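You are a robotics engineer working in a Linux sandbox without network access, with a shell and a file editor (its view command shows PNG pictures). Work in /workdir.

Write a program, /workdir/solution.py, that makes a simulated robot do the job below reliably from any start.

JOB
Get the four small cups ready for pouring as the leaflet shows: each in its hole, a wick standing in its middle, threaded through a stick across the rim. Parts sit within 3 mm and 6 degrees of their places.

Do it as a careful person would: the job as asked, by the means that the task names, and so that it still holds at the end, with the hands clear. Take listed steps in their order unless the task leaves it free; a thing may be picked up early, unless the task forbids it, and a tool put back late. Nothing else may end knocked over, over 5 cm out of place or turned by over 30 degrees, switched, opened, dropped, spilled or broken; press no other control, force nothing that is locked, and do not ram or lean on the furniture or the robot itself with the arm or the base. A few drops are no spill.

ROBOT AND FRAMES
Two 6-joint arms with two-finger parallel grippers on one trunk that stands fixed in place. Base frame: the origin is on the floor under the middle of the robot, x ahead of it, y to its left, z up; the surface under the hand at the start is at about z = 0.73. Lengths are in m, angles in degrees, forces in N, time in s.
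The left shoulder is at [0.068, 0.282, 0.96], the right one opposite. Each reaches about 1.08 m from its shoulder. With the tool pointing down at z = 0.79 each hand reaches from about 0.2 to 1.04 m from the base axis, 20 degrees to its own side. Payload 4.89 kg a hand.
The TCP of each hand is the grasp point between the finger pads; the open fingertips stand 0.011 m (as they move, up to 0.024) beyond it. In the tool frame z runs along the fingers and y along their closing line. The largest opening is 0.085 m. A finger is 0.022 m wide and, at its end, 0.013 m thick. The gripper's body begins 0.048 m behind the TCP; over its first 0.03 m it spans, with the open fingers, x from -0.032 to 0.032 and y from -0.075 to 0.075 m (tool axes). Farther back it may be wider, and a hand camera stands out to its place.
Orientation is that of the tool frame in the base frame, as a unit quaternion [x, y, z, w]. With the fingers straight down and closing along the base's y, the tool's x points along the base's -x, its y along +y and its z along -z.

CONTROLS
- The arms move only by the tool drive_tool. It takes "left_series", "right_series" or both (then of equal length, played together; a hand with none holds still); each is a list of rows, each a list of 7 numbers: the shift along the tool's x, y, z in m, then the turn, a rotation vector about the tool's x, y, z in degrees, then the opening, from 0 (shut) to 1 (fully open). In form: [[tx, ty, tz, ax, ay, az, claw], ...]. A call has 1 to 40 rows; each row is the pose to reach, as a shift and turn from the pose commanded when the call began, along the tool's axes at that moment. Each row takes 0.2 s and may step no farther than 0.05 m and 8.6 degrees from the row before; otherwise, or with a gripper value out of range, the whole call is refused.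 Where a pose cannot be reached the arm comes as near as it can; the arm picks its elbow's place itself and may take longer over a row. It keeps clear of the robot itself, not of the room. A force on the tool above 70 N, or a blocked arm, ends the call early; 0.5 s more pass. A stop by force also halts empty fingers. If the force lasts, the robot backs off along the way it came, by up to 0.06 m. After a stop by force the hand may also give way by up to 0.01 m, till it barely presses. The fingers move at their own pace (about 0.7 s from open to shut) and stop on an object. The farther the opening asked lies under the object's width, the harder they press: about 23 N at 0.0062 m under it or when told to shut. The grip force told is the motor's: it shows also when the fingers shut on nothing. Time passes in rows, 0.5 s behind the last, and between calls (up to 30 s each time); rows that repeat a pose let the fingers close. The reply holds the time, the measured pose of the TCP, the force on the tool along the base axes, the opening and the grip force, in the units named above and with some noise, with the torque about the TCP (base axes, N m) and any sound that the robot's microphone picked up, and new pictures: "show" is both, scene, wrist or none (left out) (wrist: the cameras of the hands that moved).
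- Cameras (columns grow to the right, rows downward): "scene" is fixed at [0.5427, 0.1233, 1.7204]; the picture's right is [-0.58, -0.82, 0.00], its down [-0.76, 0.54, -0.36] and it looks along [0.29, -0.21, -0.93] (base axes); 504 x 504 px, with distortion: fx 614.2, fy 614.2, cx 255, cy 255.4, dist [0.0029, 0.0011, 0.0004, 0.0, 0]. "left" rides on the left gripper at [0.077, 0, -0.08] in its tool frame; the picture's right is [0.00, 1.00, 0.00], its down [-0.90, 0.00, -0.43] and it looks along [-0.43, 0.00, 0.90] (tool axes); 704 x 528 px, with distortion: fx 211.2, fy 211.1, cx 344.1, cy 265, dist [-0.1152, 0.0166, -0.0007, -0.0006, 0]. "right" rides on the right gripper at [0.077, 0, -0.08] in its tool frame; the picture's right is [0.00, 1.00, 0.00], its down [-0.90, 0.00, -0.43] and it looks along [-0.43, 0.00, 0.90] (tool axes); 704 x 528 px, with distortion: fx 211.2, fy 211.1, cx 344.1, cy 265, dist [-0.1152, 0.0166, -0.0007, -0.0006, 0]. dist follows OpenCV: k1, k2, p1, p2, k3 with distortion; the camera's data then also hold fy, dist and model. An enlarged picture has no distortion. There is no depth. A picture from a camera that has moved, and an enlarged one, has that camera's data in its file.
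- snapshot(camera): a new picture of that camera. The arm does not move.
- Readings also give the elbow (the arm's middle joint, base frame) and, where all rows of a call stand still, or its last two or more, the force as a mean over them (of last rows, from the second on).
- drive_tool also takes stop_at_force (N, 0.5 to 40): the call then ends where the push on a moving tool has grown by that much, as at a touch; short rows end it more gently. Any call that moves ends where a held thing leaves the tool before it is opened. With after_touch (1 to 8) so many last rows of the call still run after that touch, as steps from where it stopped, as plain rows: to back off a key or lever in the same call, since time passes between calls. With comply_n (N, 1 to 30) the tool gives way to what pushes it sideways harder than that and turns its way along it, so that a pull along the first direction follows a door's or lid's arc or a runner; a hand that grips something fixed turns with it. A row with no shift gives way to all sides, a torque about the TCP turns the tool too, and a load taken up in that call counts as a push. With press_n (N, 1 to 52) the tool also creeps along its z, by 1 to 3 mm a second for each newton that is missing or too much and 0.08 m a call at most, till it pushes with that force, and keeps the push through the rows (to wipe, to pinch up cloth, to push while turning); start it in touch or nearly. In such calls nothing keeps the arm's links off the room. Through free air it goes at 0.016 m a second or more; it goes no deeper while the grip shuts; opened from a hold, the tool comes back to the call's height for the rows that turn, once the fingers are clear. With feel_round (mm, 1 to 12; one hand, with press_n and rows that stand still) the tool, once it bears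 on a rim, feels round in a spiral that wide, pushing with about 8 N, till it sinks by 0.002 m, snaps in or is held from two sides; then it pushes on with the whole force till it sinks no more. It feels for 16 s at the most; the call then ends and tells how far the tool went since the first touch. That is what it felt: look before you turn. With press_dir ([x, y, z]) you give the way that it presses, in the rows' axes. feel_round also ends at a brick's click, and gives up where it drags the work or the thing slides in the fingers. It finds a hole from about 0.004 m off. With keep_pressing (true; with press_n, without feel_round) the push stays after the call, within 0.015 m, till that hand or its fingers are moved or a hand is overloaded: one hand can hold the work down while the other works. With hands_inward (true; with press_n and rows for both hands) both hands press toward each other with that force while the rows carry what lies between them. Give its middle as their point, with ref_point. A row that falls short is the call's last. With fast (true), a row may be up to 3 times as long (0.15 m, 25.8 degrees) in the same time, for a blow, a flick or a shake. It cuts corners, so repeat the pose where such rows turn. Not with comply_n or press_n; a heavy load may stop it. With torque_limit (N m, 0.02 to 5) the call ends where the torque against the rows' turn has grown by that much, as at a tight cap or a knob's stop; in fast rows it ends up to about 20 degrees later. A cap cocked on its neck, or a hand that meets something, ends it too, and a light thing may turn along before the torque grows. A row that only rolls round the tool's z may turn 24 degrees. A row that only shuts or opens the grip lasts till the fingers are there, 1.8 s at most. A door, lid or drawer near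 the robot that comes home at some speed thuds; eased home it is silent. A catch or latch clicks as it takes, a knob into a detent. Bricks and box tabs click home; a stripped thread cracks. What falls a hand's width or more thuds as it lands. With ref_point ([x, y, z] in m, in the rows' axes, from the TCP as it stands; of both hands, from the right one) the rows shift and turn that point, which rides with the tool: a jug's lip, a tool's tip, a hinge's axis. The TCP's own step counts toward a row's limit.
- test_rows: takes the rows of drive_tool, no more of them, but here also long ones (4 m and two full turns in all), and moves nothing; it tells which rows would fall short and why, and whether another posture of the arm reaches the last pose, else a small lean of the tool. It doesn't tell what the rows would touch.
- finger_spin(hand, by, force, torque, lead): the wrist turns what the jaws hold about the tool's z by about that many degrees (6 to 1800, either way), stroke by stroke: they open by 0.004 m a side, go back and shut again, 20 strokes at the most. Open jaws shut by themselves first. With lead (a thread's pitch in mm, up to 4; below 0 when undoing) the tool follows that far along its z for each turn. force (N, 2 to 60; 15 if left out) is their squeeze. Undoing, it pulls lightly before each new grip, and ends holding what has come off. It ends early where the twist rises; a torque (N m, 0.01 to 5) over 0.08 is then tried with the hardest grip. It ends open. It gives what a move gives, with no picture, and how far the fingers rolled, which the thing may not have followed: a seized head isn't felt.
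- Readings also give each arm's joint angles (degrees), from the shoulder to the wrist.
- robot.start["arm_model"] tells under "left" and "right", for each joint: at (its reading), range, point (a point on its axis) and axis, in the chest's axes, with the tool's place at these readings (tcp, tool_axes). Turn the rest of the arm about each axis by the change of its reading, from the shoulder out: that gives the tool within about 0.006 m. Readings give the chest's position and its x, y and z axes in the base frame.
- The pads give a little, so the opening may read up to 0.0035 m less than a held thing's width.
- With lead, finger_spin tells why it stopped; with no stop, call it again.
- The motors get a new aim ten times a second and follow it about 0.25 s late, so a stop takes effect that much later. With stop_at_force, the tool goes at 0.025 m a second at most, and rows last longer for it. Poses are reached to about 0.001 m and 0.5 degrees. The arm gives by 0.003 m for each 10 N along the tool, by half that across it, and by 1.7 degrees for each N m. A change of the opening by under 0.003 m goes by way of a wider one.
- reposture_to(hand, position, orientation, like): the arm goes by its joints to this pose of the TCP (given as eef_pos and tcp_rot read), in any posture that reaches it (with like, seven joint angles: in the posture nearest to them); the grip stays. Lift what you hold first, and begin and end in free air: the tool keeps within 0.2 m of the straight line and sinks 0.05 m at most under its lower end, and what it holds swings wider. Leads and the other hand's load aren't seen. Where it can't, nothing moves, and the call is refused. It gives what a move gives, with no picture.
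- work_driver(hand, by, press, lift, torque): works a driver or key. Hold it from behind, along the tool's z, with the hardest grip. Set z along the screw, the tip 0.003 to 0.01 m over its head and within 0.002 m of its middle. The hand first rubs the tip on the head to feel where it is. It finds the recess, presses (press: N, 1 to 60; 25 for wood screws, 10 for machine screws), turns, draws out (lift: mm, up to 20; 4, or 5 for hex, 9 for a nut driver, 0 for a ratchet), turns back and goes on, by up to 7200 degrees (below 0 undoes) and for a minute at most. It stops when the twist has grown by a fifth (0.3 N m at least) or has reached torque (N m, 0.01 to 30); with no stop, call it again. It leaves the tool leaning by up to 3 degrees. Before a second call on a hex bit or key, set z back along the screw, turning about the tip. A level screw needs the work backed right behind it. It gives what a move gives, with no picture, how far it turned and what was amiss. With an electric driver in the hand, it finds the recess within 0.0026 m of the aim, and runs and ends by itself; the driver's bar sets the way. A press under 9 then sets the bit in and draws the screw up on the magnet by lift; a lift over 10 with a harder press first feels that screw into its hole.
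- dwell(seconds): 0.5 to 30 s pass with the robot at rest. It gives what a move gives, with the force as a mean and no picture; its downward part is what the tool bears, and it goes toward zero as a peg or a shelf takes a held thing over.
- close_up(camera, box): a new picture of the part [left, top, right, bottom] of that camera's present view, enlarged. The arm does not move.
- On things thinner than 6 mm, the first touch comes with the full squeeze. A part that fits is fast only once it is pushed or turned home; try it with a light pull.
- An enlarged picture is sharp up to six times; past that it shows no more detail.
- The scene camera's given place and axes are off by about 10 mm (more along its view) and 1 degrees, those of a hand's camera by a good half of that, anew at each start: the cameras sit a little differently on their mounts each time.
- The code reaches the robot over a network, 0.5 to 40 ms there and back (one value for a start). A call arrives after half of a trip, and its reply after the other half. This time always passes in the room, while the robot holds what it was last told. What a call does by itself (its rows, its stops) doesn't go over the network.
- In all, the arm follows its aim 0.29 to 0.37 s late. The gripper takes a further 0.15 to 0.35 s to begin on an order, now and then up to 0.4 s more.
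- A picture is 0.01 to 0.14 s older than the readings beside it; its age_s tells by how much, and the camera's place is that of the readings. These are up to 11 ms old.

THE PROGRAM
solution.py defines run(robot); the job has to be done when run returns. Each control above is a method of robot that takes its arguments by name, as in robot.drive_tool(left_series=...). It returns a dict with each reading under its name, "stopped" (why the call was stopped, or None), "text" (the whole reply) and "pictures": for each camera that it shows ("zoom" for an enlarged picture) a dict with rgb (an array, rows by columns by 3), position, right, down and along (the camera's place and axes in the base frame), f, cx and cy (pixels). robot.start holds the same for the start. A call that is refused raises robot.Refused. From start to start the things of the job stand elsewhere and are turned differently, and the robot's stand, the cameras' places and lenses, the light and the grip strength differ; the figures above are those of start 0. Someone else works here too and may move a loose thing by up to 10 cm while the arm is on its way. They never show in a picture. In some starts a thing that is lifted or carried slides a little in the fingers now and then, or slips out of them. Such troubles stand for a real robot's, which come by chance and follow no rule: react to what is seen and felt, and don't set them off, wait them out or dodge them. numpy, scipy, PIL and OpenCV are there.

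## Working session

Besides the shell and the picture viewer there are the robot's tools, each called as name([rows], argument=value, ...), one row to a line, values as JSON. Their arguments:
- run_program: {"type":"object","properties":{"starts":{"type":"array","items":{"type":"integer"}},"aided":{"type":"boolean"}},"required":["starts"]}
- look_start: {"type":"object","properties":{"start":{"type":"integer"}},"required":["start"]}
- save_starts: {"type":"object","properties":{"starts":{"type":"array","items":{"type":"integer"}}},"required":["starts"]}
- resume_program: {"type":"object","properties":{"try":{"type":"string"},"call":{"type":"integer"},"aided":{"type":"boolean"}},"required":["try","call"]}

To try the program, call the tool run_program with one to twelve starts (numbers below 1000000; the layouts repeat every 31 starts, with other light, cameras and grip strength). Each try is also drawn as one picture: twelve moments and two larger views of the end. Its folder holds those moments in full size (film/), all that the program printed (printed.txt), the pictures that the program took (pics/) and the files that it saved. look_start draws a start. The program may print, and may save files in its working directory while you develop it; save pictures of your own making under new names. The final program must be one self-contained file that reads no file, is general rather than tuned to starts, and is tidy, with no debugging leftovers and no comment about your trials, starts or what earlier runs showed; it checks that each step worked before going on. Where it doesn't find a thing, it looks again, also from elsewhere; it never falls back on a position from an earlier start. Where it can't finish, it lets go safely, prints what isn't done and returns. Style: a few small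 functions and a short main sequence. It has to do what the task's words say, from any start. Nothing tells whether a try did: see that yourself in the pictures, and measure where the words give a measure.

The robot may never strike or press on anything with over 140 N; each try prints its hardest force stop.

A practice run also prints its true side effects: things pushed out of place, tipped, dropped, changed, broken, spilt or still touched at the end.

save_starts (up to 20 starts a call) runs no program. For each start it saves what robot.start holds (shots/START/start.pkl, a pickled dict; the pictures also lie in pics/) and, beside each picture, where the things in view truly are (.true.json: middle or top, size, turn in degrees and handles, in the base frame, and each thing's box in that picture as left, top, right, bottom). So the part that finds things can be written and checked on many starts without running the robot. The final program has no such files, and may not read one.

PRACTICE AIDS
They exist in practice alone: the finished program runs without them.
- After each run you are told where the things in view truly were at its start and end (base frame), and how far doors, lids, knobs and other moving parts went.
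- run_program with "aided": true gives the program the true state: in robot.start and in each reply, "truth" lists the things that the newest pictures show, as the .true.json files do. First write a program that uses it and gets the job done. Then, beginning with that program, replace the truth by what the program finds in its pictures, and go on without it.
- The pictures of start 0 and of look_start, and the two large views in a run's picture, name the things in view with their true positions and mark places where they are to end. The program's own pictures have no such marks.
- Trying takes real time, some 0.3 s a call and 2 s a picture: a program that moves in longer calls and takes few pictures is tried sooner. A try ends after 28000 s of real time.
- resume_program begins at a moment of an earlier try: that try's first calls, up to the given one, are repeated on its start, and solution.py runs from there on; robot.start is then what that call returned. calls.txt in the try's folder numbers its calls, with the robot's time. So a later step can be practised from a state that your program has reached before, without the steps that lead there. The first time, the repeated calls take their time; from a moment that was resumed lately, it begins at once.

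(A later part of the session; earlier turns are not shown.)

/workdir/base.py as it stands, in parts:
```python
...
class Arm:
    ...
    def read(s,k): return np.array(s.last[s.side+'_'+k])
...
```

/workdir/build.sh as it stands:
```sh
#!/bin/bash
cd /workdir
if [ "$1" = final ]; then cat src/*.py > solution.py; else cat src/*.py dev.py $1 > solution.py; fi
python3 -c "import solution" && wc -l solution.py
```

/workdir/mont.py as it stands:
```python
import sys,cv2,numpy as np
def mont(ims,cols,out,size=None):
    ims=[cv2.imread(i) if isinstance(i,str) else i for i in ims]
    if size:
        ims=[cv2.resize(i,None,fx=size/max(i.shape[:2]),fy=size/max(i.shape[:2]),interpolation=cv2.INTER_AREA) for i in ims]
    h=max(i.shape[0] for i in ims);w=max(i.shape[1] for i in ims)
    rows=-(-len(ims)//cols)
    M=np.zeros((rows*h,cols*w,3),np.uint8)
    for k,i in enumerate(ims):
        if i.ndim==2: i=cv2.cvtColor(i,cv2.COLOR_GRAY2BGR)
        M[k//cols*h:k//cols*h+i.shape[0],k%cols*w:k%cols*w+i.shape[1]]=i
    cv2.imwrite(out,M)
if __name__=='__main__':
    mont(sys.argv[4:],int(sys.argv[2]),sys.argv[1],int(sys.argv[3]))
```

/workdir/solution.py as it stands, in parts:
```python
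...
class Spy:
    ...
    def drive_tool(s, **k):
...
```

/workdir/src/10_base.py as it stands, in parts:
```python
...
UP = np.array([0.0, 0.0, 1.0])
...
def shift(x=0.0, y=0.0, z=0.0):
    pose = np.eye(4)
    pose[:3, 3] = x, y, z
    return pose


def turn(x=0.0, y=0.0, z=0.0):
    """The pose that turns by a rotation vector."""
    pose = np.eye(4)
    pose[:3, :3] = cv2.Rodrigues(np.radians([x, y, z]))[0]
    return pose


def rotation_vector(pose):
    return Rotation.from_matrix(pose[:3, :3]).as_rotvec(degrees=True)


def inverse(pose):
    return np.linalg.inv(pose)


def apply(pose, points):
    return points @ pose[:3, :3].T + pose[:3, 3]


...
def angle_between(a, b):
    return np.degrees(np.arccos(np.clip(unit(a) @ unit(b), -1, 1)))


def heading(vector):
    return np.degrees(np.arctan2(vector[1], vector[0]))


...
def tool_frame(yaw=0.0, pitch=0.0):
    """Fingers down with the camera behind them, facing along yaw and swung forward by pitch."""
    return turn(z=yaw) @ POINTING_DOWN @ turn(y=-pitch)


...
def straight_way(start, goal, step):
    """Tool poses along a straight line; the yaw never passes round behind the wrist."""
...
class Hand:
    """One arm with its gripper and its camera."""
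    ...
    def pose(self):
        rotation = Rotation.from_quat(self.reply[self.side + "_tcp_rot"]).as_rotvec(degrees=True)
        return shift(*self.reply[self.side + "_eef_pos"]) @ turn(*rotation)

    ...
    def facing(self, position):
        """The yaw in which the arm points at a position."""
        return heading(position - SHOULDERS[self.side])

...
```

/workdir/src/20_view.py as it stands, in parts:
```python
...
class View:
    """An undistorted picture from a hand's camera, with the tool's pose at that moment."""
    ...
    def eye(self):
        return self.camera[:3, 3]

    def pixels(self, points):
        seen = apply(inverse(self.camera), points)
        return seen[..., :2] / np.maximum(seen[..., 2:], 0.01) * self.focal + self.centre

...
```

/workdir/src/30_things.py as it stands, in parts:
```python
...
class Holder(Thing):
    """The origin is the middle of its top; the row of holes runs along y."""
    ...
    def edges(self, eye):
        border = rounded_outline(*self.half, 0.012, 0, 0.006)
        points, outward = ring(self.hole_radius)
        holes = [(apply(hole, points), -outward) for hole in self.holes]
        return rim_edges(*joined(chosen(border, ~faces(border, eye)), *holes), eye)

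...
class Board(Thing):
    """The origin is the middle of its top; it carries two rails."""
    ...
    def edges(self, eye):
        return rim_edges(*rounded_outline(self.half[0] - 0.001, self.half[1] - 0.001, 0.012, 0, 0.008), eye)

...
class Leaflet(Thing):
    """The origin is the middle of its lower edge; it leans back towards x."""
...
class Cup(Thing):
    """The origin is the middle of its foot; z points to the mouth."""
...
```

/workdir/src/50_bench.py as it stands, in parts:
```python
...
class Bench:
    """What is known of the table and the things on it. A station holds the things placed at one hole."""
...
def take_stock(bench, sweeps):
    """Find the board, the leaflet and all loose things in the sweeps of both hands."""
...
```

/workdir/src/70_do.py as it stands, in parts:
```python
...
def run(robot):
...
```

run_program(starts=[17,6], aided=true)

```text
start 17: the program ran to its end; ended at 90 s after 41 calls; force stops 0; side effects: none; picture: runs/008_start17/film.png
truly, at the start (base frame, m): small paper cup middle [0.895, -0.096, 0.77], turned 0.0 degrees; long wick middle [0.77, 0.195, 0.784], turned 0.0 degrees; drilled craft stick middle [0.762, -0.358, 0.74], turned -24.0 degrees; small paper cup middle [0.877, 0.063, 0.77], turned -5.0 degrees; long wick middle [0.813, 0.147, 0.784], turned 0.0 degrees; drilled craft stick middle [0.811, -0.31, 0.752], turned -90.0 degrees; small paper cup middle [0.939, -0.196, 0.77], turned -146.0 degrees; long wick middle [0.856, 0.195, 0.784], turned 0.0 degrees; drilled craft stick middle [0.909, -0.407, 0.737], turned -112.0 degrees; small paper cup middle [0.974, -0.063, 0.756], turned -68.0 degrees; long wick middle [0.899, 0.147, 0.784], turned 0.0 degrees; drilled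 craft stick middle [0.984, -0.382, 0.732], turned 71.0 degrees; polka dot cup holder middle [0.787, -0.055, 0.753], turned -90.0 degrees; cup board middle [0.835, -0.07, 0.74], turned -90.0 degrees
truly, at the end (base frame, m): small paper cup middle [0.895, -0.096, 0.77], turned 0.0 degrees; long wick middle [0.77, 0.195, 0.784], turned 0.0 degrees; drilled craft stick middle [0.762, -0.358, 0.74], turned -24.0 degrees; small paper cup middle [0.877, 0.063, 0.77], turned -5.0 degrees; long wick middle [0.813, 0.147, 0.784], turned 0.0 degrees; drilled craft stick middle [0.811, -0.31, 0.752], turned -90.0 degrees; small paper cup middle [0.939, -0.196, 0.77], turned -146.0 degrees; long wick middle [0.856, 0.195, 0.784], turned 0.0 degrees; drilled craft stick middle [0.909, -0.407, 0.737], turned -112.0 degrees; small paper cup middle [0.974, -0.063, 0.756], turned -68.0 degrees; long wick middle [0.899, 0.147, 0.784], turned 0.0 degrees; drilled craft stick middle [0.984, -0.382, 0.732], turned 71.0 degrees
  holder 0.64 (780.4 -53.9 767.0 y-1.2 t0.0)
  cal left (786.7 -55.1 767.1 y-0.1 t0.0) 0.69 [-1.1  2.8 -1.3] [ 0.   0.2 -0.7]
  cal left (786.9 -55.2 767.0 y-0.0 t0.0) 0.71 [-1.7  3.6 -1.1] [ 0.2  0.4 -0.7]
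  cal right (786.7 -55.1 767.6 y0.3 t0.0) 0.74 [ -4.3   2.5 -14.6] [-0.   0.  -0.5]
  cal right (786.9 -55.0 767.6 y-0.1 t0.0) 0.73 [ -3.6   3.  -14.5] [ 0.1 -0.2 -0.3]
  level Board 0.65 (835.0 -70.2 739.6 y-0.0 t0.0)
  level Leaflet 0.54 (1015.2 -13.6 733.6 y4.8 t0.0)
  stock 41s views 4 err [ -94.8   -7.6 -129.4] true y-85.0 t0
     orange cup (895.1 -96.7 739.6 y-0.0 t0.0) err [ 0.1 -0.7  0.6] true y0.0 t0
     green cup (877.0 62.9 739.6 y-0.0 t0.0) err [-0.  -0.1  0.6] true y-5.0 t0
     blue cup (939.2 -196.2 739.6 y0.0 t0.0) err [ 0.2 -0.2  0.6] true y-146.0 t0
     yellow cup (942.8 -54.2 755.5 y-4.2 t85.1) err [-1.4  0.7  2.1] true y-68.0 t83
     wick (812.9 146.9 739.6 y0.0 t0.0) err [-0.1 -0.1  0.6] true y0.0 t0
     wick (855.8 194.9 739.6 y0.0 t0.0) err [-0.2 -0.1  0.6] true y0.0 t0
     wick (898.9 146.9 739.6 y0.0 t0.0) err [-0.1 -0.1  0.6] true y0.0 t0
     wick (769.8 195.0 739.6 y0.0 t0.0) err [-0.2 -0.   0.6] true y0.0 t0
     stick (908.9 -407.7 738.0 y68.3 t6.8) err [-0.1 -0.7  1. ] true y-112.0 t7
     stick (984.5 -383.2 732.1 y70.6 t0.0) err [ 0.5 -1.2  0.1] true y71.0 t0
     stick (810.7 -310.1 753.1 y-89.9 t0.0) err [-0.3 -0.1  1.1] true y-90.0 t0
     stick (761.6 -358.0 741.7 y-24.6 t3.3) err [-0.4  0.   1.7] true y-24.0 t0
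  plan 0s c0.6 right orange cup (895.1 -96.7 739.6 y15.0 t0.0) -> 0 grip [ 0.  0. 62.] open 73 yaw/lean 15 10 -> 30 10 call 39
Not done: the cup at the orange cup's hole.
Not done: the wick at the orange cup's hole.
Not done: the stick at the orange cup's hole.
Not done: the cup at the green cup's hole.
Not done: the wick at the green cup's hole.
Not done: the stick at the green cup's hole.
Not done: the cup at the blue cup's hole.
Not done: the wick at the blue cup's hole.
Not done: the stick at the blue cup's hole.
Not done: the cup at the yellow cup's hole.
Not done: the wick at the yellow cup's hole.
Not done: the stick at the yellow cup's hole.
real 150 cpu 47 clock 90 calls 41 pictures 19

start 6: the program ran to its end; ended at 90 s after 42 calls; force stops 0; side effects: none; picture: runs/008_start6/film.png
truly, at the start (base frame, m): small paper cup middle [0.845, -0.146, 0.77], turned 0.0 degrees; long wick middle [0.72, 0.145, 0.784], turned 0.0 degrees; drilled craft stick middle [0.713, -0.36, 0.752], turned -90.0 degrees; small paper cup middle [0.845, 0.02, 0.77], turned 40.0 degrees; long wick middle [0.763, 0.097, 0.784], turned 0.0 degrees; drilled craft stick middle [0.95, -0.36, 0.732], turned -130.0 degrees; small paper cup middle [0.888, -0.242, 0.77], turned -17.0 degrees; long wick middle [0.806, 0.145, 0.784], turned 0.0 degrees; drilled craft stick middle [0.685, -0.347, 0.74], turned 81.0 degrees; small paper cup middle [0.886, -0.069, 0.77], turned 10.0 degrees; long wick middle [0.849, 0.097, 0.784], turned 0.0 degrees; drilled craft stick middle [0.859, -0.438, 0.739], turned 66.0 degrees; polka dot cup holder middle [0.737, -0.105, 0.753], turned -90.0 degrees; cup board middle [0.785, -0.12, 0.74], turned -90.0 degrees
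truly, at the end (base frame, m): small paper cup middle [0.845, -0.146, 0.77], turned 0.0 degrees; long wick middle [0.72, 0.145, 0.784], turned 0.0 degrees; drilled craft stick middle [0.713, -0.36, 0.752], turned -90.0 degrees; small paper cup middle [0.845, 0.02, 0.77], turned 40.0 degrees; long wick middle [0.763, 0.097, 0.784], turned 0.0 degrees; drilled craft stick middle [0.95, -0.36, 0.732], turned -130.0 degrees; small paper cup middle [0.888, -0.242, 0.77], turned -17.0 degrees; long wick middle [0.806, 0.145, 0.784], turned 0.0 degrees; drilled craft stick middle [0.685, -0.347, 0.74], turned 81.0 degrees; small paper cup middle [0.886, -0.069, 0.77], turned 10.0 degrees; long wick middle [0.849, 0.097, 0.784], turned 0.0 degrees; drilled craft stick middle [0.859, -0.438, 0.739], turned 66.0 degrees
  holder 0.74 (735.5 -101.7 767.0 y0.4 t0.0)
  cal left (736.9 -104.8 766.6 y-0.1 t0.0) 0.71 [ 1.2  5.3 -8.3] [ 0.3 -0.4  0. ]
  cal left (736.9 -104.8 766.6 y0.0 t0.0) 0.70 [ 1.1  5.4 -8.4] [ 0.3 -0.3 -0. ]
  cal right (736.7 -105.0 766.8 y0.2 t0.0) 0.68 [-4.  -0.8 -4.5] [-0.1 -0.3  0.1]
  cal right (736.8 -105.0 766.9 y-0.0 t0.0) 0.67 [-3.8 -0.9 -4.8] [-0.2 -0.4  0.3]
  level Board 0.61 (785.0 -119.9 738.9 y-0.0 t0.0)
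  level Leaflet 0.59 (971.8 -80.5 732.9 y-1.9 t0.0)
  stock 38s views 5 err [ -94.2    3.5 -130.1] true y-92.0 t0
     orange cup (845.0 -146.4 738.9 y-0.0 t0.0) err [-0.  -0.4 -0.1] true y0.0 t0
     green cup (844.9 20.0 738.9 y-0.0 t0.0) err [-0.1 -0.  -0.1] true y40.0 t0
     blue cup (888.2 -242.1 738.9 y-0.0 t0.0) err [ 0.2 -0.1 -0.1] true y-17.0 t0
     yellow cup (886.3 -68.9 738.9 y-0.0 t0.0) err [ 0.3  0.1 -0.1] true y10.0 t0
     wick (719.9 145.2 738.9 y-0.0 t0.0) err [-0.1  0.2 -0.1] true y0.0 t0
     wick (763.0 97.4 738.9 y-0.0 t0.0) err [-0.   0.4 -0.1] true y0.0 t0
     wick (806.0 145.5 738.9 y-0.0 t0.0) err [-0.   0.5 -0.1] true y0.0 t0
     wick (849.1 97.4 738.9 y-0.0 t0.0) err [ 0.1  0.4 -0.1] true y0.0 t0
     stick (712.6 -360.0 752.4 y-89.9 t0.0) err [-0.4  0.   0.4] true y-90.0 t0
     stick (949.5 -360.6 731.4 y49.3 t0.0) err [-0.5 -0.6 -0.6] true y-130.0 t0
     stick (684.3 -347.0 740.4 y81.4 t0.0) err [-0.7  0.   0.4] true y81.0 t0
     stick (858.8 -438.1 739.0 y66.3 t8.8) err [-0.2 -0.1 -0. ] true y66.0 t9
  plan 0s c0.3 right orange cup (845.0 -146.4 738.9 y15.0 t0.0) -> 0 grip [ 0.  0. 62.] open 73 yaw/lean 15 0 -> 30 0 call 40
Not done: the cup at the orange cup's hole.
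Not done: the wick at the orange cup's hole.
Not done: the stick at the orange cup's hole.
Not done: the cup at the green cup's hole.
Not done: the wick at the green cup's hole.
Not done: the stick at the green cup's hole.
Not done: the cup at the blue cup's hole.
Not done: the wick at the blue cup's hole.
Not done: the stick at the blue cup's hole.
Not done: the cup at the yellow cup's hole.
Not done: the wick at the yellow cup's hole.
Not done: the stick at the yellow cup's hole.
real 149 cpu 45 clock 90 calls 42 pictures 20
```

```bash
cd /workdir && wc -l src/*.py && cat > dv.py <<'E'
import glob,pickle,time,sys
exec(compile(''.join(open(f).read() for f in sorted(glob.glob('/workdir/src/*.py'))),'src','exec'))
from mont import mont
np.set_printoptions(precision=2,suppress=True,linewidth=170)
class FH:
    def __init__(s,side): s.side=side;s.mount_error=np.eye(4);s.calibrated=True;s.width=0.085;s.load=None
    reaches=Hand.reaches;facing=Hand.facing
class Log:
    def __init__(s,run):
        s.L=pickle.load(open(glob.glob(f'/workdir/runs/{run}/log.pkl')[0],'rb'));s.hands={k:FH(k) for k in('left','right')}
        for e in s.L: s.hands[e['side']].mount_error=e['mount']
    def __len__(s): return len(s.L)
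    def __getitem__(s,k):
        if isinstance(k,slice): return [s[i] for i in range(*k.indices(len(s.L)))]
        e=s.L[k];h=s.hands[e['side']];h.width=e['width'];p=dict(e['pic']);p['rgb']=cv2.imdecode(p['jpg'],1)
        v=View(p,h,e['tool']);v.e=e;v.rgb=p['rgb'];v.index=k;return v
def fits(v):
    out=[]
    for n,P,w in v.e.get('fits',[]):
        t=Cup('blue',P) if n=='Cup' else globals()[n](P);t.narrowing=w;out.append(t)
    return out
def draw(v,things=None,s=1,crop=False,mask=True):
    things=fits(v) if things is None else things
    im=cv2.resize(v.rgb[:,:,::-1],None,fx=s,fy=s,interpolation=cv2.INTER_CUBIC).copy();A=[]
    if mask:
        for c in cv2.findContours(v.clear,cv2.RETR_LIST,cv2.CHAIN_APPROX_SIMPLE)[0]: cv2.polylines(im,[(c*s).astype(np.int32)],True,(255,255,0),1)
    for t in things:
        P=apply(t.pose,t.edges(apply(inverse(t.pose),v.eye))[0]);U=(v.pixels(P)+.5)*s-.5;A.append(U)
        for u in U:
            if abs(u).max()<1e4: cv2.circle(im,tuple(int(round(a*16)) for a in u),18,(255,0,0),-1,cv2.LINE_AA,4)
    if crop and A:
        A=np.vstack(A);a=np.clip(A.min(0)-25,0,None).astype(int);b=np.clip(A.max(0)+25,30,None).astype(int);c=im[a[1]:b[1],a[0]:b[0]]
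        if c.size: im=c.copy()
    cv2.putText(im,str(v.index),(5,25),0,0.9,(255,0,255),2)
    return im
def pp(T): return '%.1f %.1f %.1f yaw %.2f tilt %.1f'%(*T[:3,3]*1000,heading(T[:3,0]),angle_between(T[:3,2],UP))
def bench_of(L):
    b=Bench.__new__(Bench);b.hands=list(L.hands.values());b.holder,b.board,b.leaflet=Holder(),Board(),Leaflet();b.loose=[];b.stations=[{} for _ in range(4)];b.at_work=None
    c=[t['centre'] for e in L.L for t in e['truth'] if 'holder' in t['name']]
    if c: b.holder.pose=shift(*c[0][:2],0.767)
    return b
def sweeps(L,k,k2=None):
    k2=k+9 if k2 is None else k2
    return [dict(above=L[a:a+3],slanting=L[a+3:a+6]) for a in(k,k2)]
if __name__=='__main__':
    L=Log(sys.argv[1]);ks=[int(k) for a in sys.argv[4:] for k in (range(*map(int,a.split(':'))) if ':' in a else [a])]
    mont([draw(L[k]) for k in ks],int(sys.argv[2]),'/workdir/v/a.png',int(sys.argv[3]))
E
cat > t9.py <<'E'
from dv import *
import cProfile,pstats
L=Log('008_start17');b=bench_of(L);S=sweeps(L,4)
cProfile.run('take_stock(b,S)','/tmp/p');pstats.Stats('/tmp/p').sort_stats('cumtime').print_stats(22)
mont([draw(v,b.loose+[b.leaflet]) for s in S for k in s.values() for v in k],4,'v/a.png',480)
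E
python3 t9.py | tail -28 | cut -c1-140; ./build.sh
```

```text
  259 src/10_base.py
  206 src/20_view.py
  255 src/30_things.py
   91 src/40_find.py
  196 src/50_bench.py
   98 src/60_plan.py
  173 src/70_do.py
 1278 total
   Ordered by: cumulative time
   List reduced from 255 to 22 due to restriction <22>

   ncalls  tottime  percall  cumtime  percall filename:lineno(function)
        1    0.000    0.000   48.291   48.291 {built-in method builtins.exec}
        1    0.000    0.000   48.290   48.290 <string>:1(<module>)
        1    0.004    0.004   48.290   48.290 src:959(take_stock)
       49    0.008    0.000   29.110    0.594 src:728(best_fit)
    18152    5.476    0.000   27.759    0.002 src:329(find_edges)
      176    0.209    0.001   26.943    0.153 src:382(fit)
        1    0.010    0.010   20.494   20.494 src:771(find_sticks)
      406    0.186    0.000   13.509    0.033 {built-in method builtins.sum}
       10    0.083    0.008   13.441    1.344 src:429(match_outline)
     1200    0.010    0.000   11.832    0.010 src:445(<genexpr>)
      800   11.821    0.015   11.821    0.015 {filter2D}
        4    0.002    0.001   10.737    2.684 src:757(find_cup)
        2    0.004    0.002    9.373    4.687 src:808(find_level)
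        1    0.002    0.002    7.675    7.675 src:795(find_wicks)
    21244    0.538    0.000    5.437    0.000 src:470(rim_edges)
    11700    0.082    0.000    4.182    0.000 src:715(edges)
     3360    0.101    0.000    3.825    0.001 src:662(edges)
    18152    0.605    0.000    3.624    0.000 src:303(sees)
    43585    1.017    0.000    3.535    0.000 src:285(pixels)
    75142    0.156    0.000    2.933    0.000 src:40(inverse)


1364 solution.py
```

View /workdir/v/a.png

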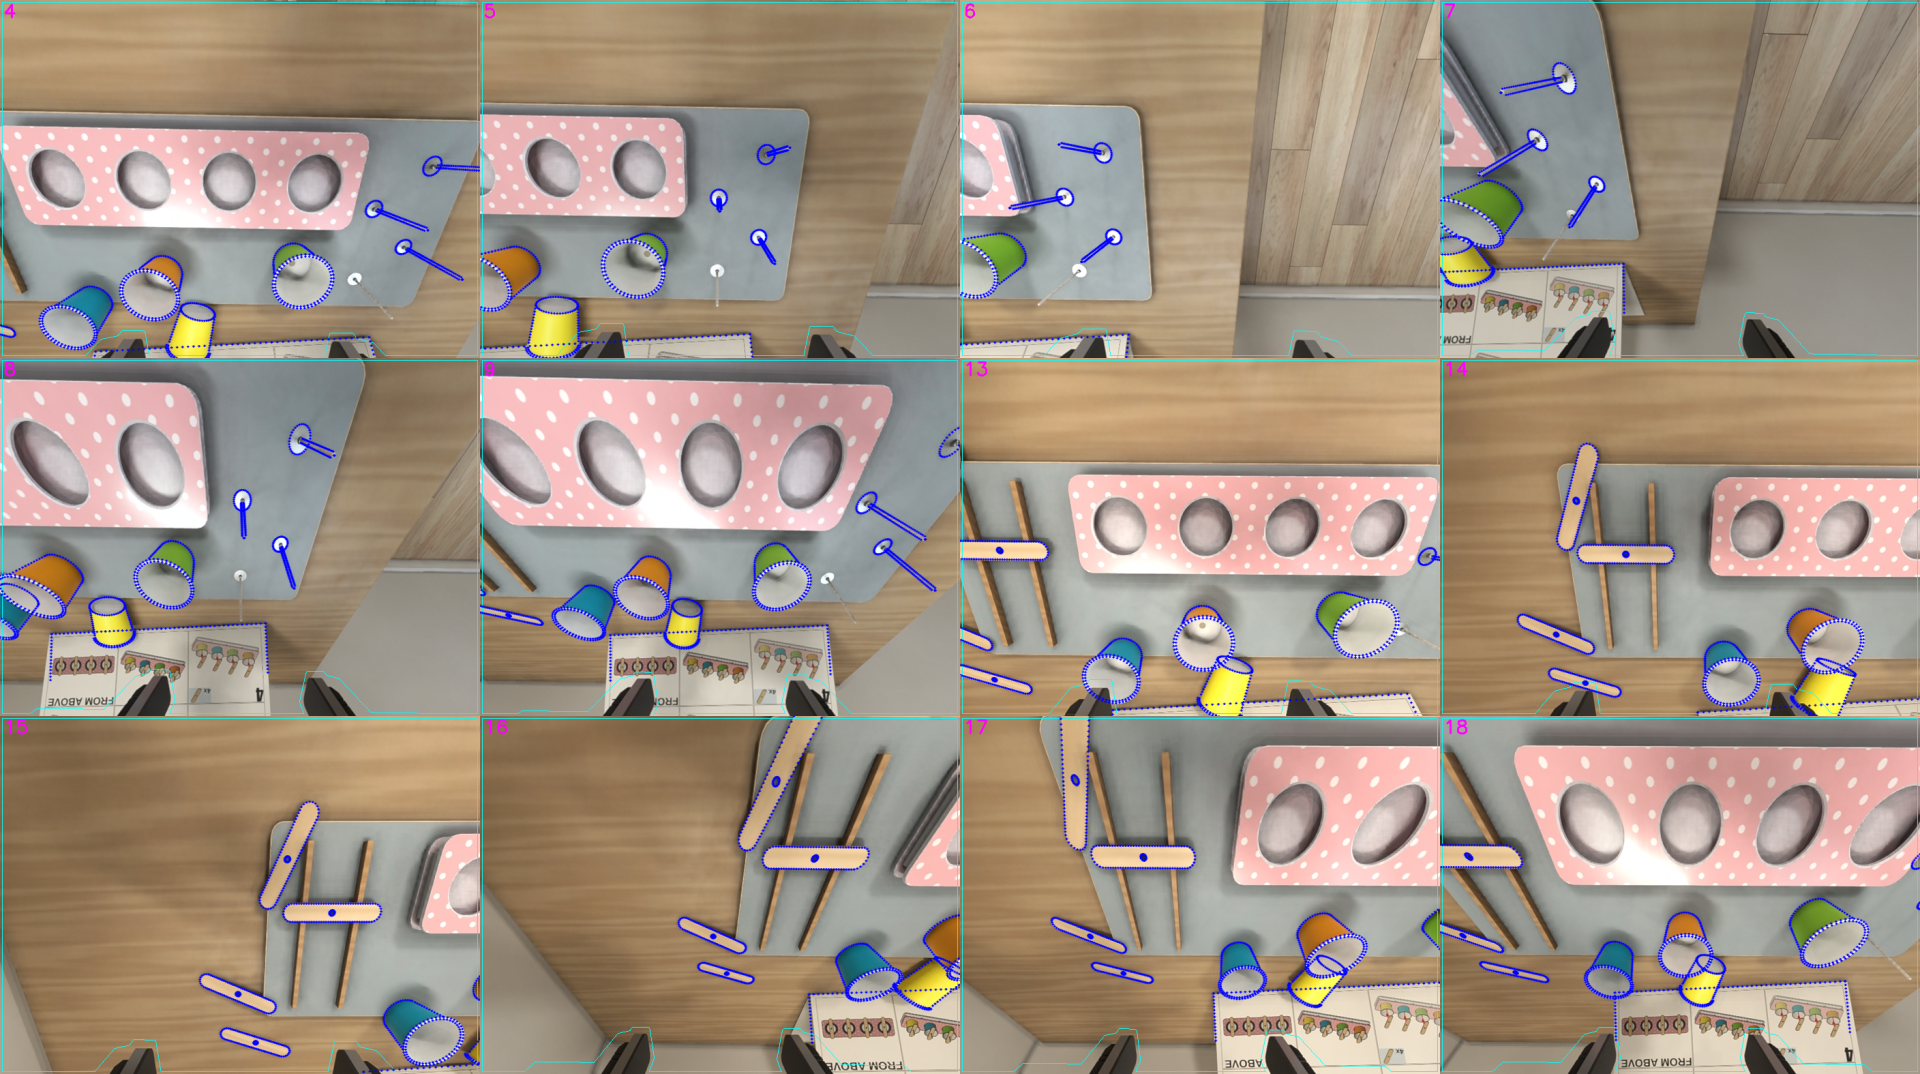

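run_program(starts=[22,6], aided=true)

```text
start 22: the program ran to its end; ended at 1313 s after 597 calls; force stops 0; side effects: none; picture: runs/009_start22/film.png
truly, at the start (base frame, m): small paper cup middle [0.845, -0.046, 0.77], turned 0.0 degrees; long wick middle [0.72, 0.245, 0.784], turned 0.0 degrees; drilled craft stick middle [0.672, -0.24, 0.739], turned 162.0 degrees; small paper cup middle [0.845, 0.12, 0.77], turned 40.0 degrees; long wick middle [0.763, 0.197, 0.784], turned 0.0 degrees; drilled craft stick middle [0.913, -0.34, 0.737], turned -22.0 degrees; small paper cup middle [0.845, -0.129, 0.77], turned 80.0 degrees; long wick middle [0.806, 0.245, 0.784], turned 0.0 degrees; drilled craft stick middle [0.789, -0.351, 0.737], turned 78.0 degrees; small paper cup middle [0.845, 0.037, 0.77], turned 120.0 degrees; long wick middle [0.849, 0.197, 0.784], turned 0.0 degrees; drilled craft stick middle [0.927, -0.177, 0.732], turned -95.0 degrees; polka dot cup holder middle [0.737, -0.005, 0.753], turned -90.0 degrees
truly, at the end (base frame, m): small paper cup middle [0.736, 0.119, 0.778], turned 16.0 degrees; long wick middle [0.736, -0.049, 0.797], turned -12.0 degrees; drilled craft stick middle [0.672, -0.24, 0.739], turned 162.0 degrees; small paper cup middle [0.737, 0.038, 0.778], turned 39.0 degrees; long wick middle [0.739, -0.128, 0.797], turned -26.0 degrees; drilled craft stick middle [0.913, -0.34, 0.737], turned -22.0 degrees; small paper cup middle [0.737, -0.048, 0.778], turned 95.0 degrees; long wick middle [0.736, 0.039, 0.797], turned -11.0 degrees; drilled craft stick middle [0.789, -0.351, 0.737], turned 78.0 degrees; small paper cup middle [0.738, -0.13, 0.778], turned 104.0 degrees;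 long wick middle [0.735, 0.12, 0.797], turned -12.0 degrees; drilled craft stick middle [0.927, -0.177, 0.732], turned -95.0 degrees
ck (672.2 -239.6 739.7 y-17.8 t9.8) err [0.2 0.4 0.7] true y162.0 t9
     stick (788.7 -350.9 738.2 y78.0 t7.7) err [-0.3  0.1  1.2] true y78.0 t7
     stick (926.7 -177.4 731.6 y85.5 t0.0) err [-0.3 -0.4 -0.4] true y-95.0 t0
     stick (913.3 -340.3 736.7 y-22.1 t8.8) err [ 0.3 -0.3 -0.3] true y-22.0 t13
  plan none 6s
Looking again: no wick is found that can be taken.
  level Board 0.81 (784.8 -19.8 739.1 y-0.0 t0.0)
  level Leaflet 0.70 (975.3 -2.2 733.1 y3.6 t0.0)
  stock 43s views 178 err [ -94.7   -5.2 -129.9] true y-86.0 t0
     wick (735.4 -48.5 739.1 y-0.0 t0.0) err [ -0.6   0.5 -12.9] true y-12.0 t0
     stick (672.2 -239.7 739.8 y-17.9 t9.8) err [0.2 0.3 0.8] true y162.0 t9
     stick (788.8 -350.9 737.8 y78.0 t7.3) err [-0.2  0.1  0.8] true y78.0 t7
     stick (926.7 -177.5 731.6 y85.3 t0.0) err [-0.3 -0.5 -0.4] true y-95.0 t0
     stick (913.1 -340.2 736.8 y-22.1 t9.3) err [ 0.1 -0.2 -0.2] true y-22.0 t13
  plan none 6s
Looking again: no wick is found that can be taken.
  level Board 0.80 (784.9 -19.7 739.1 y-0.0 t0.0)
  level Leaflet 0.71 (975.4 -2.3 733.1 y3.6 t0.0)
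  stock 28s views 190 err [ -94.6   -5.3 -129.9] true y-86.0 t0
     wick (735.5 -48.4 739.1 y0.0 t0.0) err [ -0.5   0.6 -12.9] true y-12.0 t0
     stick (672.2 -239.6 739.6 y-17.9 t9.6) err [0.2 0.4 0.6] true y162.0 t9
     stick (788.7 -350.8 738.3 y78.0 t7.8) err [-0.3  0.2  1.3] true y78.0 t7
     stick (926.8 -177.6 731.6 y85.4 t0.0) err [-0.2 -0.6 -0.4] true y-95.0 t0
     stick (913.0 -340.2 736.8 y-22.1 t8.8) err [ 0.  -0.2 -0.2] true y-22.0 t13
  plan none 3s
Looking again: no wick is found that can be taken.
  level Board 0.81 (784.8 -19.8 739.1 y-0.0 t0.0)
  level Leaflet 0.71 (975.3 -1.8 733.1 y3.7 t0.0)
  stock 30s views 202 err [ -94.7   -4.8 -129.9] true y-86.0 t0
     wick (735.5 -48.6 739.1 y-0.0 t0.0) err [ -0.5   0.4 -12.9] true y-12.0 t0
     stick (788.8 -350.9 738.1 y78.0 t7.6) err [-0.2  0.1  1.1] true y78.0 t7
     stick (672.2 -239.6 739.8 y-17.9 t9.9) err [0.2 0.4 0.8] true y162.0 t9
     stick (926.8 -177.4 731.6 y85.3 t0.0) err [-0.2 -0.4 -0.4] true y-95.0 t0
     stick (913.0 -340.1 736.8 y-22.0 t9.1) err [ 0.  -0.1 -0.2] true y-22.0 t13
Giving up: not every wick could be placed.
Not done: the stick at the orange cup's hole.
Not done: the stick at the green cup's hole.
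Not done: the wick at the blue cup's hole.
Not done: the stick at the blue cup's hole.
Not done: the stick at the yellow cup's hole.
real 2113 cpu 566 clock 1313 calls 597 pictures 214

start 6: the program ran to its end; ended at 622 s after 354 calls; force stops 0; side effects: none; picture: runs/009_start6/film.png
truly, at the start (base frame, m): small paper cup middle [0.845, -0.146, 0.77], turned 0.0 degrees; long wick middle [0.72, 0.145, 0.784], turned 0.0 degrees; drilled craft stick middle [0.713, -0.36, 0.752], turned -90.0 degrees; small paper cup middle [0.845, 0.02, 0.77], turned 40.0 degrees; long wick middle [0.763, 0.097, 0.784], turned 0.0 degrees; drilled craft stick middle [0.95, -0.36, 0.732], turned -130.0 degrees; small paper cup middle [0.888, -0.242, 0.77], turned -17.0 degrees; long wick middle [0.806, 0.145, 0.784], turned 0.0 degrees; drilled craft stick middle [0.685, -0.347, 0.74], turned 81.0 degrees; small paper cup middle [0.886, -0.069, 0.77], turned 10.0 degrees; long wick middle [0.849, 0.097, 0.784], turned 0.0 degrees; drilled craft stick middle [0.859, -0.438, 0.739], turned 66.0 degrees; polka dot cup holder middle [0.737, -0.105, 0.753], turned -90.0 degrees; cup board middle [0.785, -0.12, 0.74], turned -90.0 degrees
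truly, at the end (base frame, m): small paper cup middle [0.736, 0.019, 0.778], turned 17.0 degrees; long wick middle [0.736, -0.23, 0.797], turned -30.0 degrees; drilled craft stick middle [0.735, 0.02, 0.811], turned -180.0 degrees; small paper cup middle [0.737, -0.064, 0.778], turned 47.0 degrees; long wick middle [0.736, -0.147, 0.797], turned -18.0 degrees; drilled craft stick middle [0.738, -0.064, 0.811], turned 180.0 degrees; small paper cup middle [0.736, -0.148, 0.778], turned 2.0 degrees; long wick middle [0.738, -0.064, 0.797], turned -12.0 degrees; drilled craft stick middle [0.737, -0.23, 0.811], turned 1.0 degrees; small paper cup middle [0.736, -0.229, 0.778], turned 10.0 degrees; long wick middle [0.736, 0.019, 0.797], turned -12.0 degrees; drilled craft stick middle [0.736, -0.146, 0.811], turned 1.0 degrees
6 -0.3] w18.1
    release at [0.1 0.2 0.2] f [-0.1, -0.3, 0.2]
    see  stick [82, 83] True 0.74 (737.3 -63.7 810.7 y0.1 t1.8) err [ 0.3  0.3 -0.3] true y180.0 t0
  => stick 1 True [ 0.5 -0.1]
  plan 0s c1.9 right stick (859.2 -437.9 739.2 y66.4 t8.7) -> 2 grip [-0.   0.  22.4] open 28 yaw/lean 67 9 -> 0 0 call 297
    see  stick [84, 85] True 0.91 (859.1 -437.8 738.0 y65.8 t8.2) err [ 0.1  0.2 -1. ] true y66.0 t9
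  plan 0s c1.8 right stick (859.1 -437.8 738.7 y65.8 t8.2) -> 2 grip [-0.   0.  22.4] open 28 yaw/lean 66 8 -> 0 0 call 301
      stop: stopped in row 8 (right hand): the force on the tool changed by as much as was asked; the  [ 859.  -440.4  760.4] [-0.5, -0.8, -0.4]
    picked w18.0 f18.1 vs plan [ 0.4 -0.   0.2]
    see  wick [86, 87] True 0.76 (735.2 -147.0 751.1 y-45.1 t0.2) err [-0.7 -0.1 -0.9] true y-18.0 t0
    see held stick [88] True 0.47 (736.3 -148.3 858.7 y0.1 t1.2) err [ 0.3 -0.3 -1.3] true y0.0 t1 in-hand change [-0.9 -0.1  1. ] [ 0.4 -1.3 -0.1] w18.0
    see held stick [89] True 0.42 (734.6 -147.3 856.3 y-0.1 t1.5) err [-0.4 -0.3  0.3] true y0.0 t0 in-hand change [ 0.7  0.1 -1.5] [-1.   1.3  0.1] w18.0
    release at [0.3 1.1 0.2] f [-0.4, 0.0, 0.5]
    see  stick [90, 91] True 0.65 (735.6 -146.2 810.3 y0.8 t2.3) err [-0.4 -0.2 -0.7] true y1.0 t0
  => stick 2 True [-1.3  0.4]
  plan 0s c2.2 right stick (684.6 -347.2 740.7 y81.3 t0.0) -> 3 grip [-7.6  0.  23.7] open 28 yaw/lean 81 8 -> 0 8 call 324
    see  stick [92, 93] True 0.93 (685.1 -346.9 739.3 y81.4 t1.0) err [ 0.1  0.1 -0.7] true y81.0 t0
  plan 0s c2.2 right stick (685.1 -346.9 740.7 y81.4 t0.0) -> 3 grip [-7.6  0.  23.7] open 28 yaw/lean 81 8 -> 0 8 call 328
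      stop: stopped in row 7 (right hand): the force on the tool changed by as much as was asked; the  [ 683.9 -354.1  763.8] [0.4, -0.5, 0.8]
    picked w18.2 f18.0 vs plan [ 0.3  0.1 -0.1]
    see  wick [94, 95] True 0.78 (736.1 -230.6 751.6 y15.1 t0.1) err [ 0.2 -0.6 -0.4] true y-30.0 t0
    see held stick [96] True 0.42 (736.2 -230.3 861.0 y0.4 t2.0) err [ 0.2 -0.3  1. ] true y0.0 t3 in-hand change [ 0.4 -0.3 -1.1] [ 0.1  1.8 -0.6] w18.2
    see held stick [97] True 0.41 (735.6 -230.1 858.0 y0.1 t0.3) err [-0.4 -0.1  2. ] true y0.0 t4 in-hand change [ 0.1  0.1 -0.2] [0.1 0.  0.4] w18.2
    release at [ 0.  -0.2  0.4] f [-0.2, -0.9, -0.3]
    see  stick [98, 99] True 0.64 (735.8 -230.7 811.5 y0.7 t2.7) err [-1.2 -0.7  0.5] true y1.0 t0
  => stick 3 True [-1.1 -1.1]
real 891 cpu 75 clock 622 calls 354 pictures 100
```

```bash
cd /workdir && cut -c1-200 runs/009_start22/printed.txt | sed -n '20,112p' | grep -v "plan 0s" | sed 's/stopped in row.*asked; the//'
```

```text
     stick (926.9 -177.4 731.6 y85.4 t0.0) err [-0.1 -0.4 -0.4] true y-95.0 t0
    see  orange cup [19, 20] True 0.79 (845.4 -45.9 739.0 y-0.0 t0.2) err [ 0.5  0.2 -0. ] true y0.0 t0
    picked w53.2 f2.2 vs plan [0.3 0.2 1.6]
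    see held orange cup [21] True 0.78 (737.0 121.8 857.4 y45.1 t0.1) err [ 1.1  1.7 -0.6] true y16.0 t0 in-hand change [-0.7  0.5  0.7] [ 0.1  0.  -0.3] w53.2
    see held orange cup [22] True 0.80 (738.5 119.7 777.7 y45.1 t0.1) err [ 0.6  1.7 -1.3] true y16.0 t0 in-hand change [ 0.2  0.  -0.1] [ 0.1  0.1 -0. ] w53.2
    release at [-0.2  0.5 -1. ] f [0.5, 0.1, 1.2]
    see  orange cup [23, 24] True 0.69 (735.9 120.3 746.9 y45.1 t0.7) err [ 0.2  1.3 -0.1] true y16.0 t0
  => orange cup 0 True [-1.3  0.4]
    see  green cup [25, 26] True 0.78 (844.9 119.6 739.4 y-0.0 t0.1) err [-0.   0.7  0.4] true y40.0 t0
    picked w53.3 f2.2 vs plan [-1.3 -0.1  0.6]
    see held green cup [27] True 0.78 (738.1 35.7 859.5 y-29.8 t1.4) err [0.7 0.4 0.5] true y40.0 t0 in-hand change [-1.6 -0.5 -1.4] [ 0.9 -1.3 -0.3] w53.3
    see held green cup [28] True 0.71 (739.6 36.1 774.5 y-28.8 t0.2) err [ 0.6 -0.8 -0.5] true y40.0 t1 in-hand change [-0.6 -0.1  1.8] [ 0.   0.3 -0.9] w53.3
    release at [ 0.3  0.1 -0.5] f [-0.5, -0.1, 1.8]
    see  green cup [29, 30] True 0.66 (736.6 38.6 747.5 y-30.3 t0.6) err [-0.2  0.3  0.5] true y39.0 t0
  => green cup 1 True [-0.5  1.6]
    see  blue cup [31, 32] True 0.76 (845.5 -129.0 739.0 y0.0 t0.1) err [0.6 1.  0. ] true y80.0 t0
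    picked w52.8 f2.8 vs plan [ 0.2 -0.4  0.9]
    see held blue cup [33] True 0.81 (737.2 -44.0 855.6 y29.7 t0.8) err [ 1.9  1.7 -1.4] true y95.0 t0 in-hand change [-1.7  0.3  0.8] [-0.2 -0.6  0.1] w52.8
    see held blue cup [34] True 0.78 (736.7 -47.1 776.8 y29.6 t0.5) err [ 0.9  0.9 -1.2] true y95.0 t1 in-hand change [ 0.9  0.  -0.2] [-0.   0.6  0.1] w52.8
    release at [ 0.1 -0.3 -1. ] f [-0.4, 0.3, 1.2]
    see  blue cup [35, 36] True 0.59 (736.3 -47.6 746.9 y29.4 t1.1) err [ 0.5 -0.  -0.1] true y95.0 t0
  => blue cup 2 True [-0.8 -1.6]
    see  yellow cup [37, 38] True 0.80 (844.9 36.8 739.5 y0.0 t0.0) err [-0.1  0.8  0.5] true y120.0 t0
    picked w52.7 f2.2 vs plan [1.1 0.2 0.3]
    see held yellow cup [39] True 0.75 (737.9 -128.6 855.4 y-43.4 t0.6) err [ 0.6 -0.5 -0.6] true y106.0 t1 in-hand change [-0.8  0.8 -0.1] [-0.3 -0.2 -1.8] w52.7
    see held yellow cup [40] True 0.71 (735.2 -129.4 778.0 y-44.3 t0.2) err [ 0.3 -0.4 -0. ] true y104.0 t0 in-hand change [ 0.1 -0.1 -0.1] [ 0.2 -0.  -0.5] w52.7
      stop:  c [ 738.6 -129.6  808.4] [0.3, 0.7, -0.4]
    release at [ 1.4  0.3 -0.9] f [0.3, 0.7, -0.4]
    see  yellow cup [41, 42] True 0.68 (737.9 -128.6 747.4 y-45.3 t0.3) err [0.1 0.3 0.4] true y104.0 t0
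  => yellow cup 3 True [0.9 0.4]
    see  wick [43, 44] True 0.70 (762.6 197.3 739.6 y-0.0 t0.0) err [-0.4  0.3  0.6] true y0.0 t0
    picked w2.4 f32.9 vs plan [ 0.4 -0.4 -0.1]
    see held wick [45] True 0.76 (736.7 -129.7 856.3 y-45.2 t0.2) err [-0.2  0.4  0.3] true y-28.0 t0 in-hand change [-0.3 -0.  -0.2] [ 0.1  0.1 -0. ] w2.4
    see  yellow cup [45] True 0.72 (737.9 -128.4 747.4 y-45.3 t0.3) err [-0.   0.5  0.4] true y104.0 t0
    see held wick [46] True 0.82 (738.9 -127.2 818.7 y-45.2 t0.4) err [-0.   0.5 -0.3] true y-27.0 t0 in-hand change [-0.2  0.2  0.4] [-0.3  0.3 -0. ] w2.4
    see  yellow cup [46] True 0.76 (738.0 -128.4 747.4 y-45.3 t0.3) err [0.1 0.5 0.4] true y104.0 t0
      stop:  c [ 738.  -127.2  841.8] [0.3, -0.9, 1.0]
    release at [ 0.8  0.7 -0.5] f [0.3, -0.9, 1.0]
    see  wick [47, 48] True 0.78 (738.4 -127.6 751.3 y-45.2 t0.3) err [-0.4  0.4 -0.7] true y-26.0 t0
  => wick 3 True [1.3 1.5]
    see  wick [49, 50] True 0.75 (720.1 245.3 739.0 y0.0 t0.1) err [0.2 0.2 0. ] true y0.0 t0
    picked w2.4 f32.1 vs plan [-0.9  0.2  0.2]
    see held wick [51] True 0.73 (737.0 -46.8 856.4 y-30.0 t0.9) err [ 0.5 -0.3 -0.6] true y-12.0 t0 in-hand change [-0.3  0.2  0.3] [-0.   0.8 -0. ] w2.4
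    see  blue cup [51] True 0.62 (735.9 -47.9 746.9 y29.4 t1.1) err [ 0.1 -0.4 -0.1] true y95.0 t0
    see held wick [52] True 0.84 (736.5 -49.6 816.5 y-29.9 t0.7) err [ 0.8 -1.  -0.5] true y-12.0 t1 in-hand change [-0.2  0.   0.5] [-0.   0.5 -0.1] w2.4
    see  blue cup [52] True 0.70 (736.1 -48.4 746.9 y29.4 t1.1) err [ 0.2 -0.8 -0.1] true y95.0 t0
      stop:   [733.5 -47.6 842.3] [0.3, 0.4, 1.1]
    release at [ 0.3 -0.9 -0.9] f [0.3, 0.4, 1.1]
    see  wick [53, 54] True 0.80 (735.6 -48.9 751.7 y-29.9 t0.2) err [-0.2  0.  -0.3] true y-12.0 t0
  => wick 2 False [-1.5 -2.9]
    see  wick [55, 56] True 0.71 (805.7 245.4 739.7 y-0.0 t0.1) err [-0.3  0.3  0.7] true y0.0 t0
    picked w2.3 f33.1 vs plan [-0.1 -0.2 -1.2]
    see held wick [57] True 0.74 (734.9 -48.0 856.5 y-30.2 t0.7) err [ 0.3  0.5 -0.5] true y-13.0 t0 in-hand change [-0.4  0.2  0. ] [-0.1  0.6 -0. ] w2.3
    see  blue cup [57] True 0.64 (736.5 -48.3 746.9 y29.4 t1.1) err [-0.3  0.2 -0.1] true y95.0 t0
      stop:  c [735.3 -48.3 929.8] [-0.6, 0.4, 0.7]
Looking again: the way down for the wick is blocked.
      stop:   [614.9  -8.1 818.7] [-0.1, 0.2, 0.8]
    release at [-120.2   39.7  -22.3] f [-0.1, 0.2, 0.8]
  level Board 0.81 (784.9 -19.9 739.1 y-0.0 t0.0)
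  level Leaflet 0.71 (975.3 -1.6 733.1 y3.6 t0.0)
  stock 26s views 58 err [ -94.7   -4.6 -129.9] true y-86.0 t0
     wick (848.7 196.9 739.1 y0.0 t0.0) err [-0.3 -0.1  0.1] true y0.0 t0
     wick (735.6 -48.5 739.1 y0.0 t0.0) err [ -0.4   0.5 -12.9] true y-12.0 t0
     stick (672.3 -239.8 739.8 y-17.8 t9.8) err [0.3 0.2 0.8] true y162.0 t9
     stick (788.9 -351.1 738.0 y77.9 t7.5) err [-0.1 -0.1  1. ] true y78.0 t7
     stick (926.9 -177.6 731.6 y85.4 t0.0) err [-0.1 -0.6 -0.4] true y-95.0 t0
     stick (913.3 -340.3 737.0 y-22.0 t9.4) err [ 0.3 -0.3 -0. ] true y-22.0 t13
    see  wick [70, 71] True 0.68 (848.9 197.2 739.3 y0.0 t0.1) err [-0.   0.2  0.3] true y0.0 t0
    picked w2.2 f32.3 vs plan [0.4 0.2 0. ]
    see held wick [72] True 0.78 (736.5 122.3 857.1 y-30.1 t0.7) err [0.  0.2 0.1] true y-13.0 t0 in-hand change [-0.3  0.2 -0.3] [0.1 0.7 0. ] w2.2
    see  orange cup [72] True 0.65 (735.4 119.6 746.9 y45.1 t0.7) err [-0.2  0.6 -0.1] true y16.0 t0
    see held wick [73] True 0.84 (736.8 119.6 817.1 y-30.1 t0.4) err [0.8 0.2 0.1] true y-12.0 t1 in-hand change [-0.2  0.1  0.5] [-0.1  0.3  0. ] w2.2
    see  orange cup [73] True 0.62 (735.6 119.7 746.9 y45.1 t0.7) err [-0.1  0.6 -0.1] true y16.0 t0
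      stop:  c [733.3 120.6 842.2] [0.0, -0.9, 0.5]
    release at [-0.9  0.  -0.2] f [0.0, -0.9, 0.5]
    see  wick [74, 75] True 0.85 (734.8 120.1 751.7 y-30.1 t0.2) err [-0.   0.1 -0.3] true y-12.0 t0
  => wick 0 True [-2.4  0.1]
```

```bash
cd /workdir && cat > exp1.py <<'E'
def run(robot):
    rng=np.random.default_rng(int(robot.start['left_eef_pos'][0]*1e4))
    h=Hand(robot,'right');h.cmd=h.pose
    def drive(poses,**k):
        b=inverse(h.cmd);rows=[[*(b@p)[:3,3].tolist(),*rotation_vector(b@p).tolist(),0.2] for p in poses]
        h.reply=robot.drive_tool(right_series=rows,**k);h.cmd=poses[-1]
    def go(g): drive(straight_way(h.cmd,g,0.045)+[g,g])
    tip=np.array([0,0,0.09])
    def err(g):
        e=(apply(h.pose,tip)-apply(g,tip))*1000;f=turn(z=-h.facing(g[:3,3]));return apply(f,e)
    for n in range(6):
        g=shift(rng.uniform(.72,.79),rng.uniform(-.25,.1),0.92)@tool_frame(rng.uniform(-30,45),rng.choice([0,10,20]))
        side=turn(z=h.facing(g[:3,3]))[:3,1]
        for scheme in 'AB':
            go(shift(*rng.uniform(-.04,.04,2),0.04)@g);go(shift(z=0.04)@g);out=[err(shift(z=0.04)@g)];c=g.copy()
            for it in range(3):
                if scheme=='A': rows=[shift(*k*(0.006*UP+0.003*side))@c for k in(1,1,.75,.5,.25,0,0,0)]
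                else: rows=[shift(*a*side/1000+UP*z/1000)@c for a,z in((2.5,6),(2.5,6),(-2,5),(-2,5),(1.4,4),(1.4,3),(-1,2),(-1,1.5),(.5,1),(0,.5),(0,0),(0,0))]
                if it==0: rows=straight_way(h.cmd,rows[0],0.01)+rows
                drive(rows);out.append(err(g))
                if it<2: c=shift(*(apply(g,tip)-apply(h.pose,tip)))@c
            drive([shift(z=-0.0015*k)@c for k in(1,2,3,4,5,5,5)],stop_at_force=2);out.append(err(shift(z=-0.0075)@g))
            print(n,scheme,' '.join('[%4.1f %4.1f %4.1f]'%tuple(e) for e in out),rotation_vector(h.pose@inverse(g)).round(2))
E
cat src/10_base.py exp1.py > solution.py
```

```text
(no output)
```

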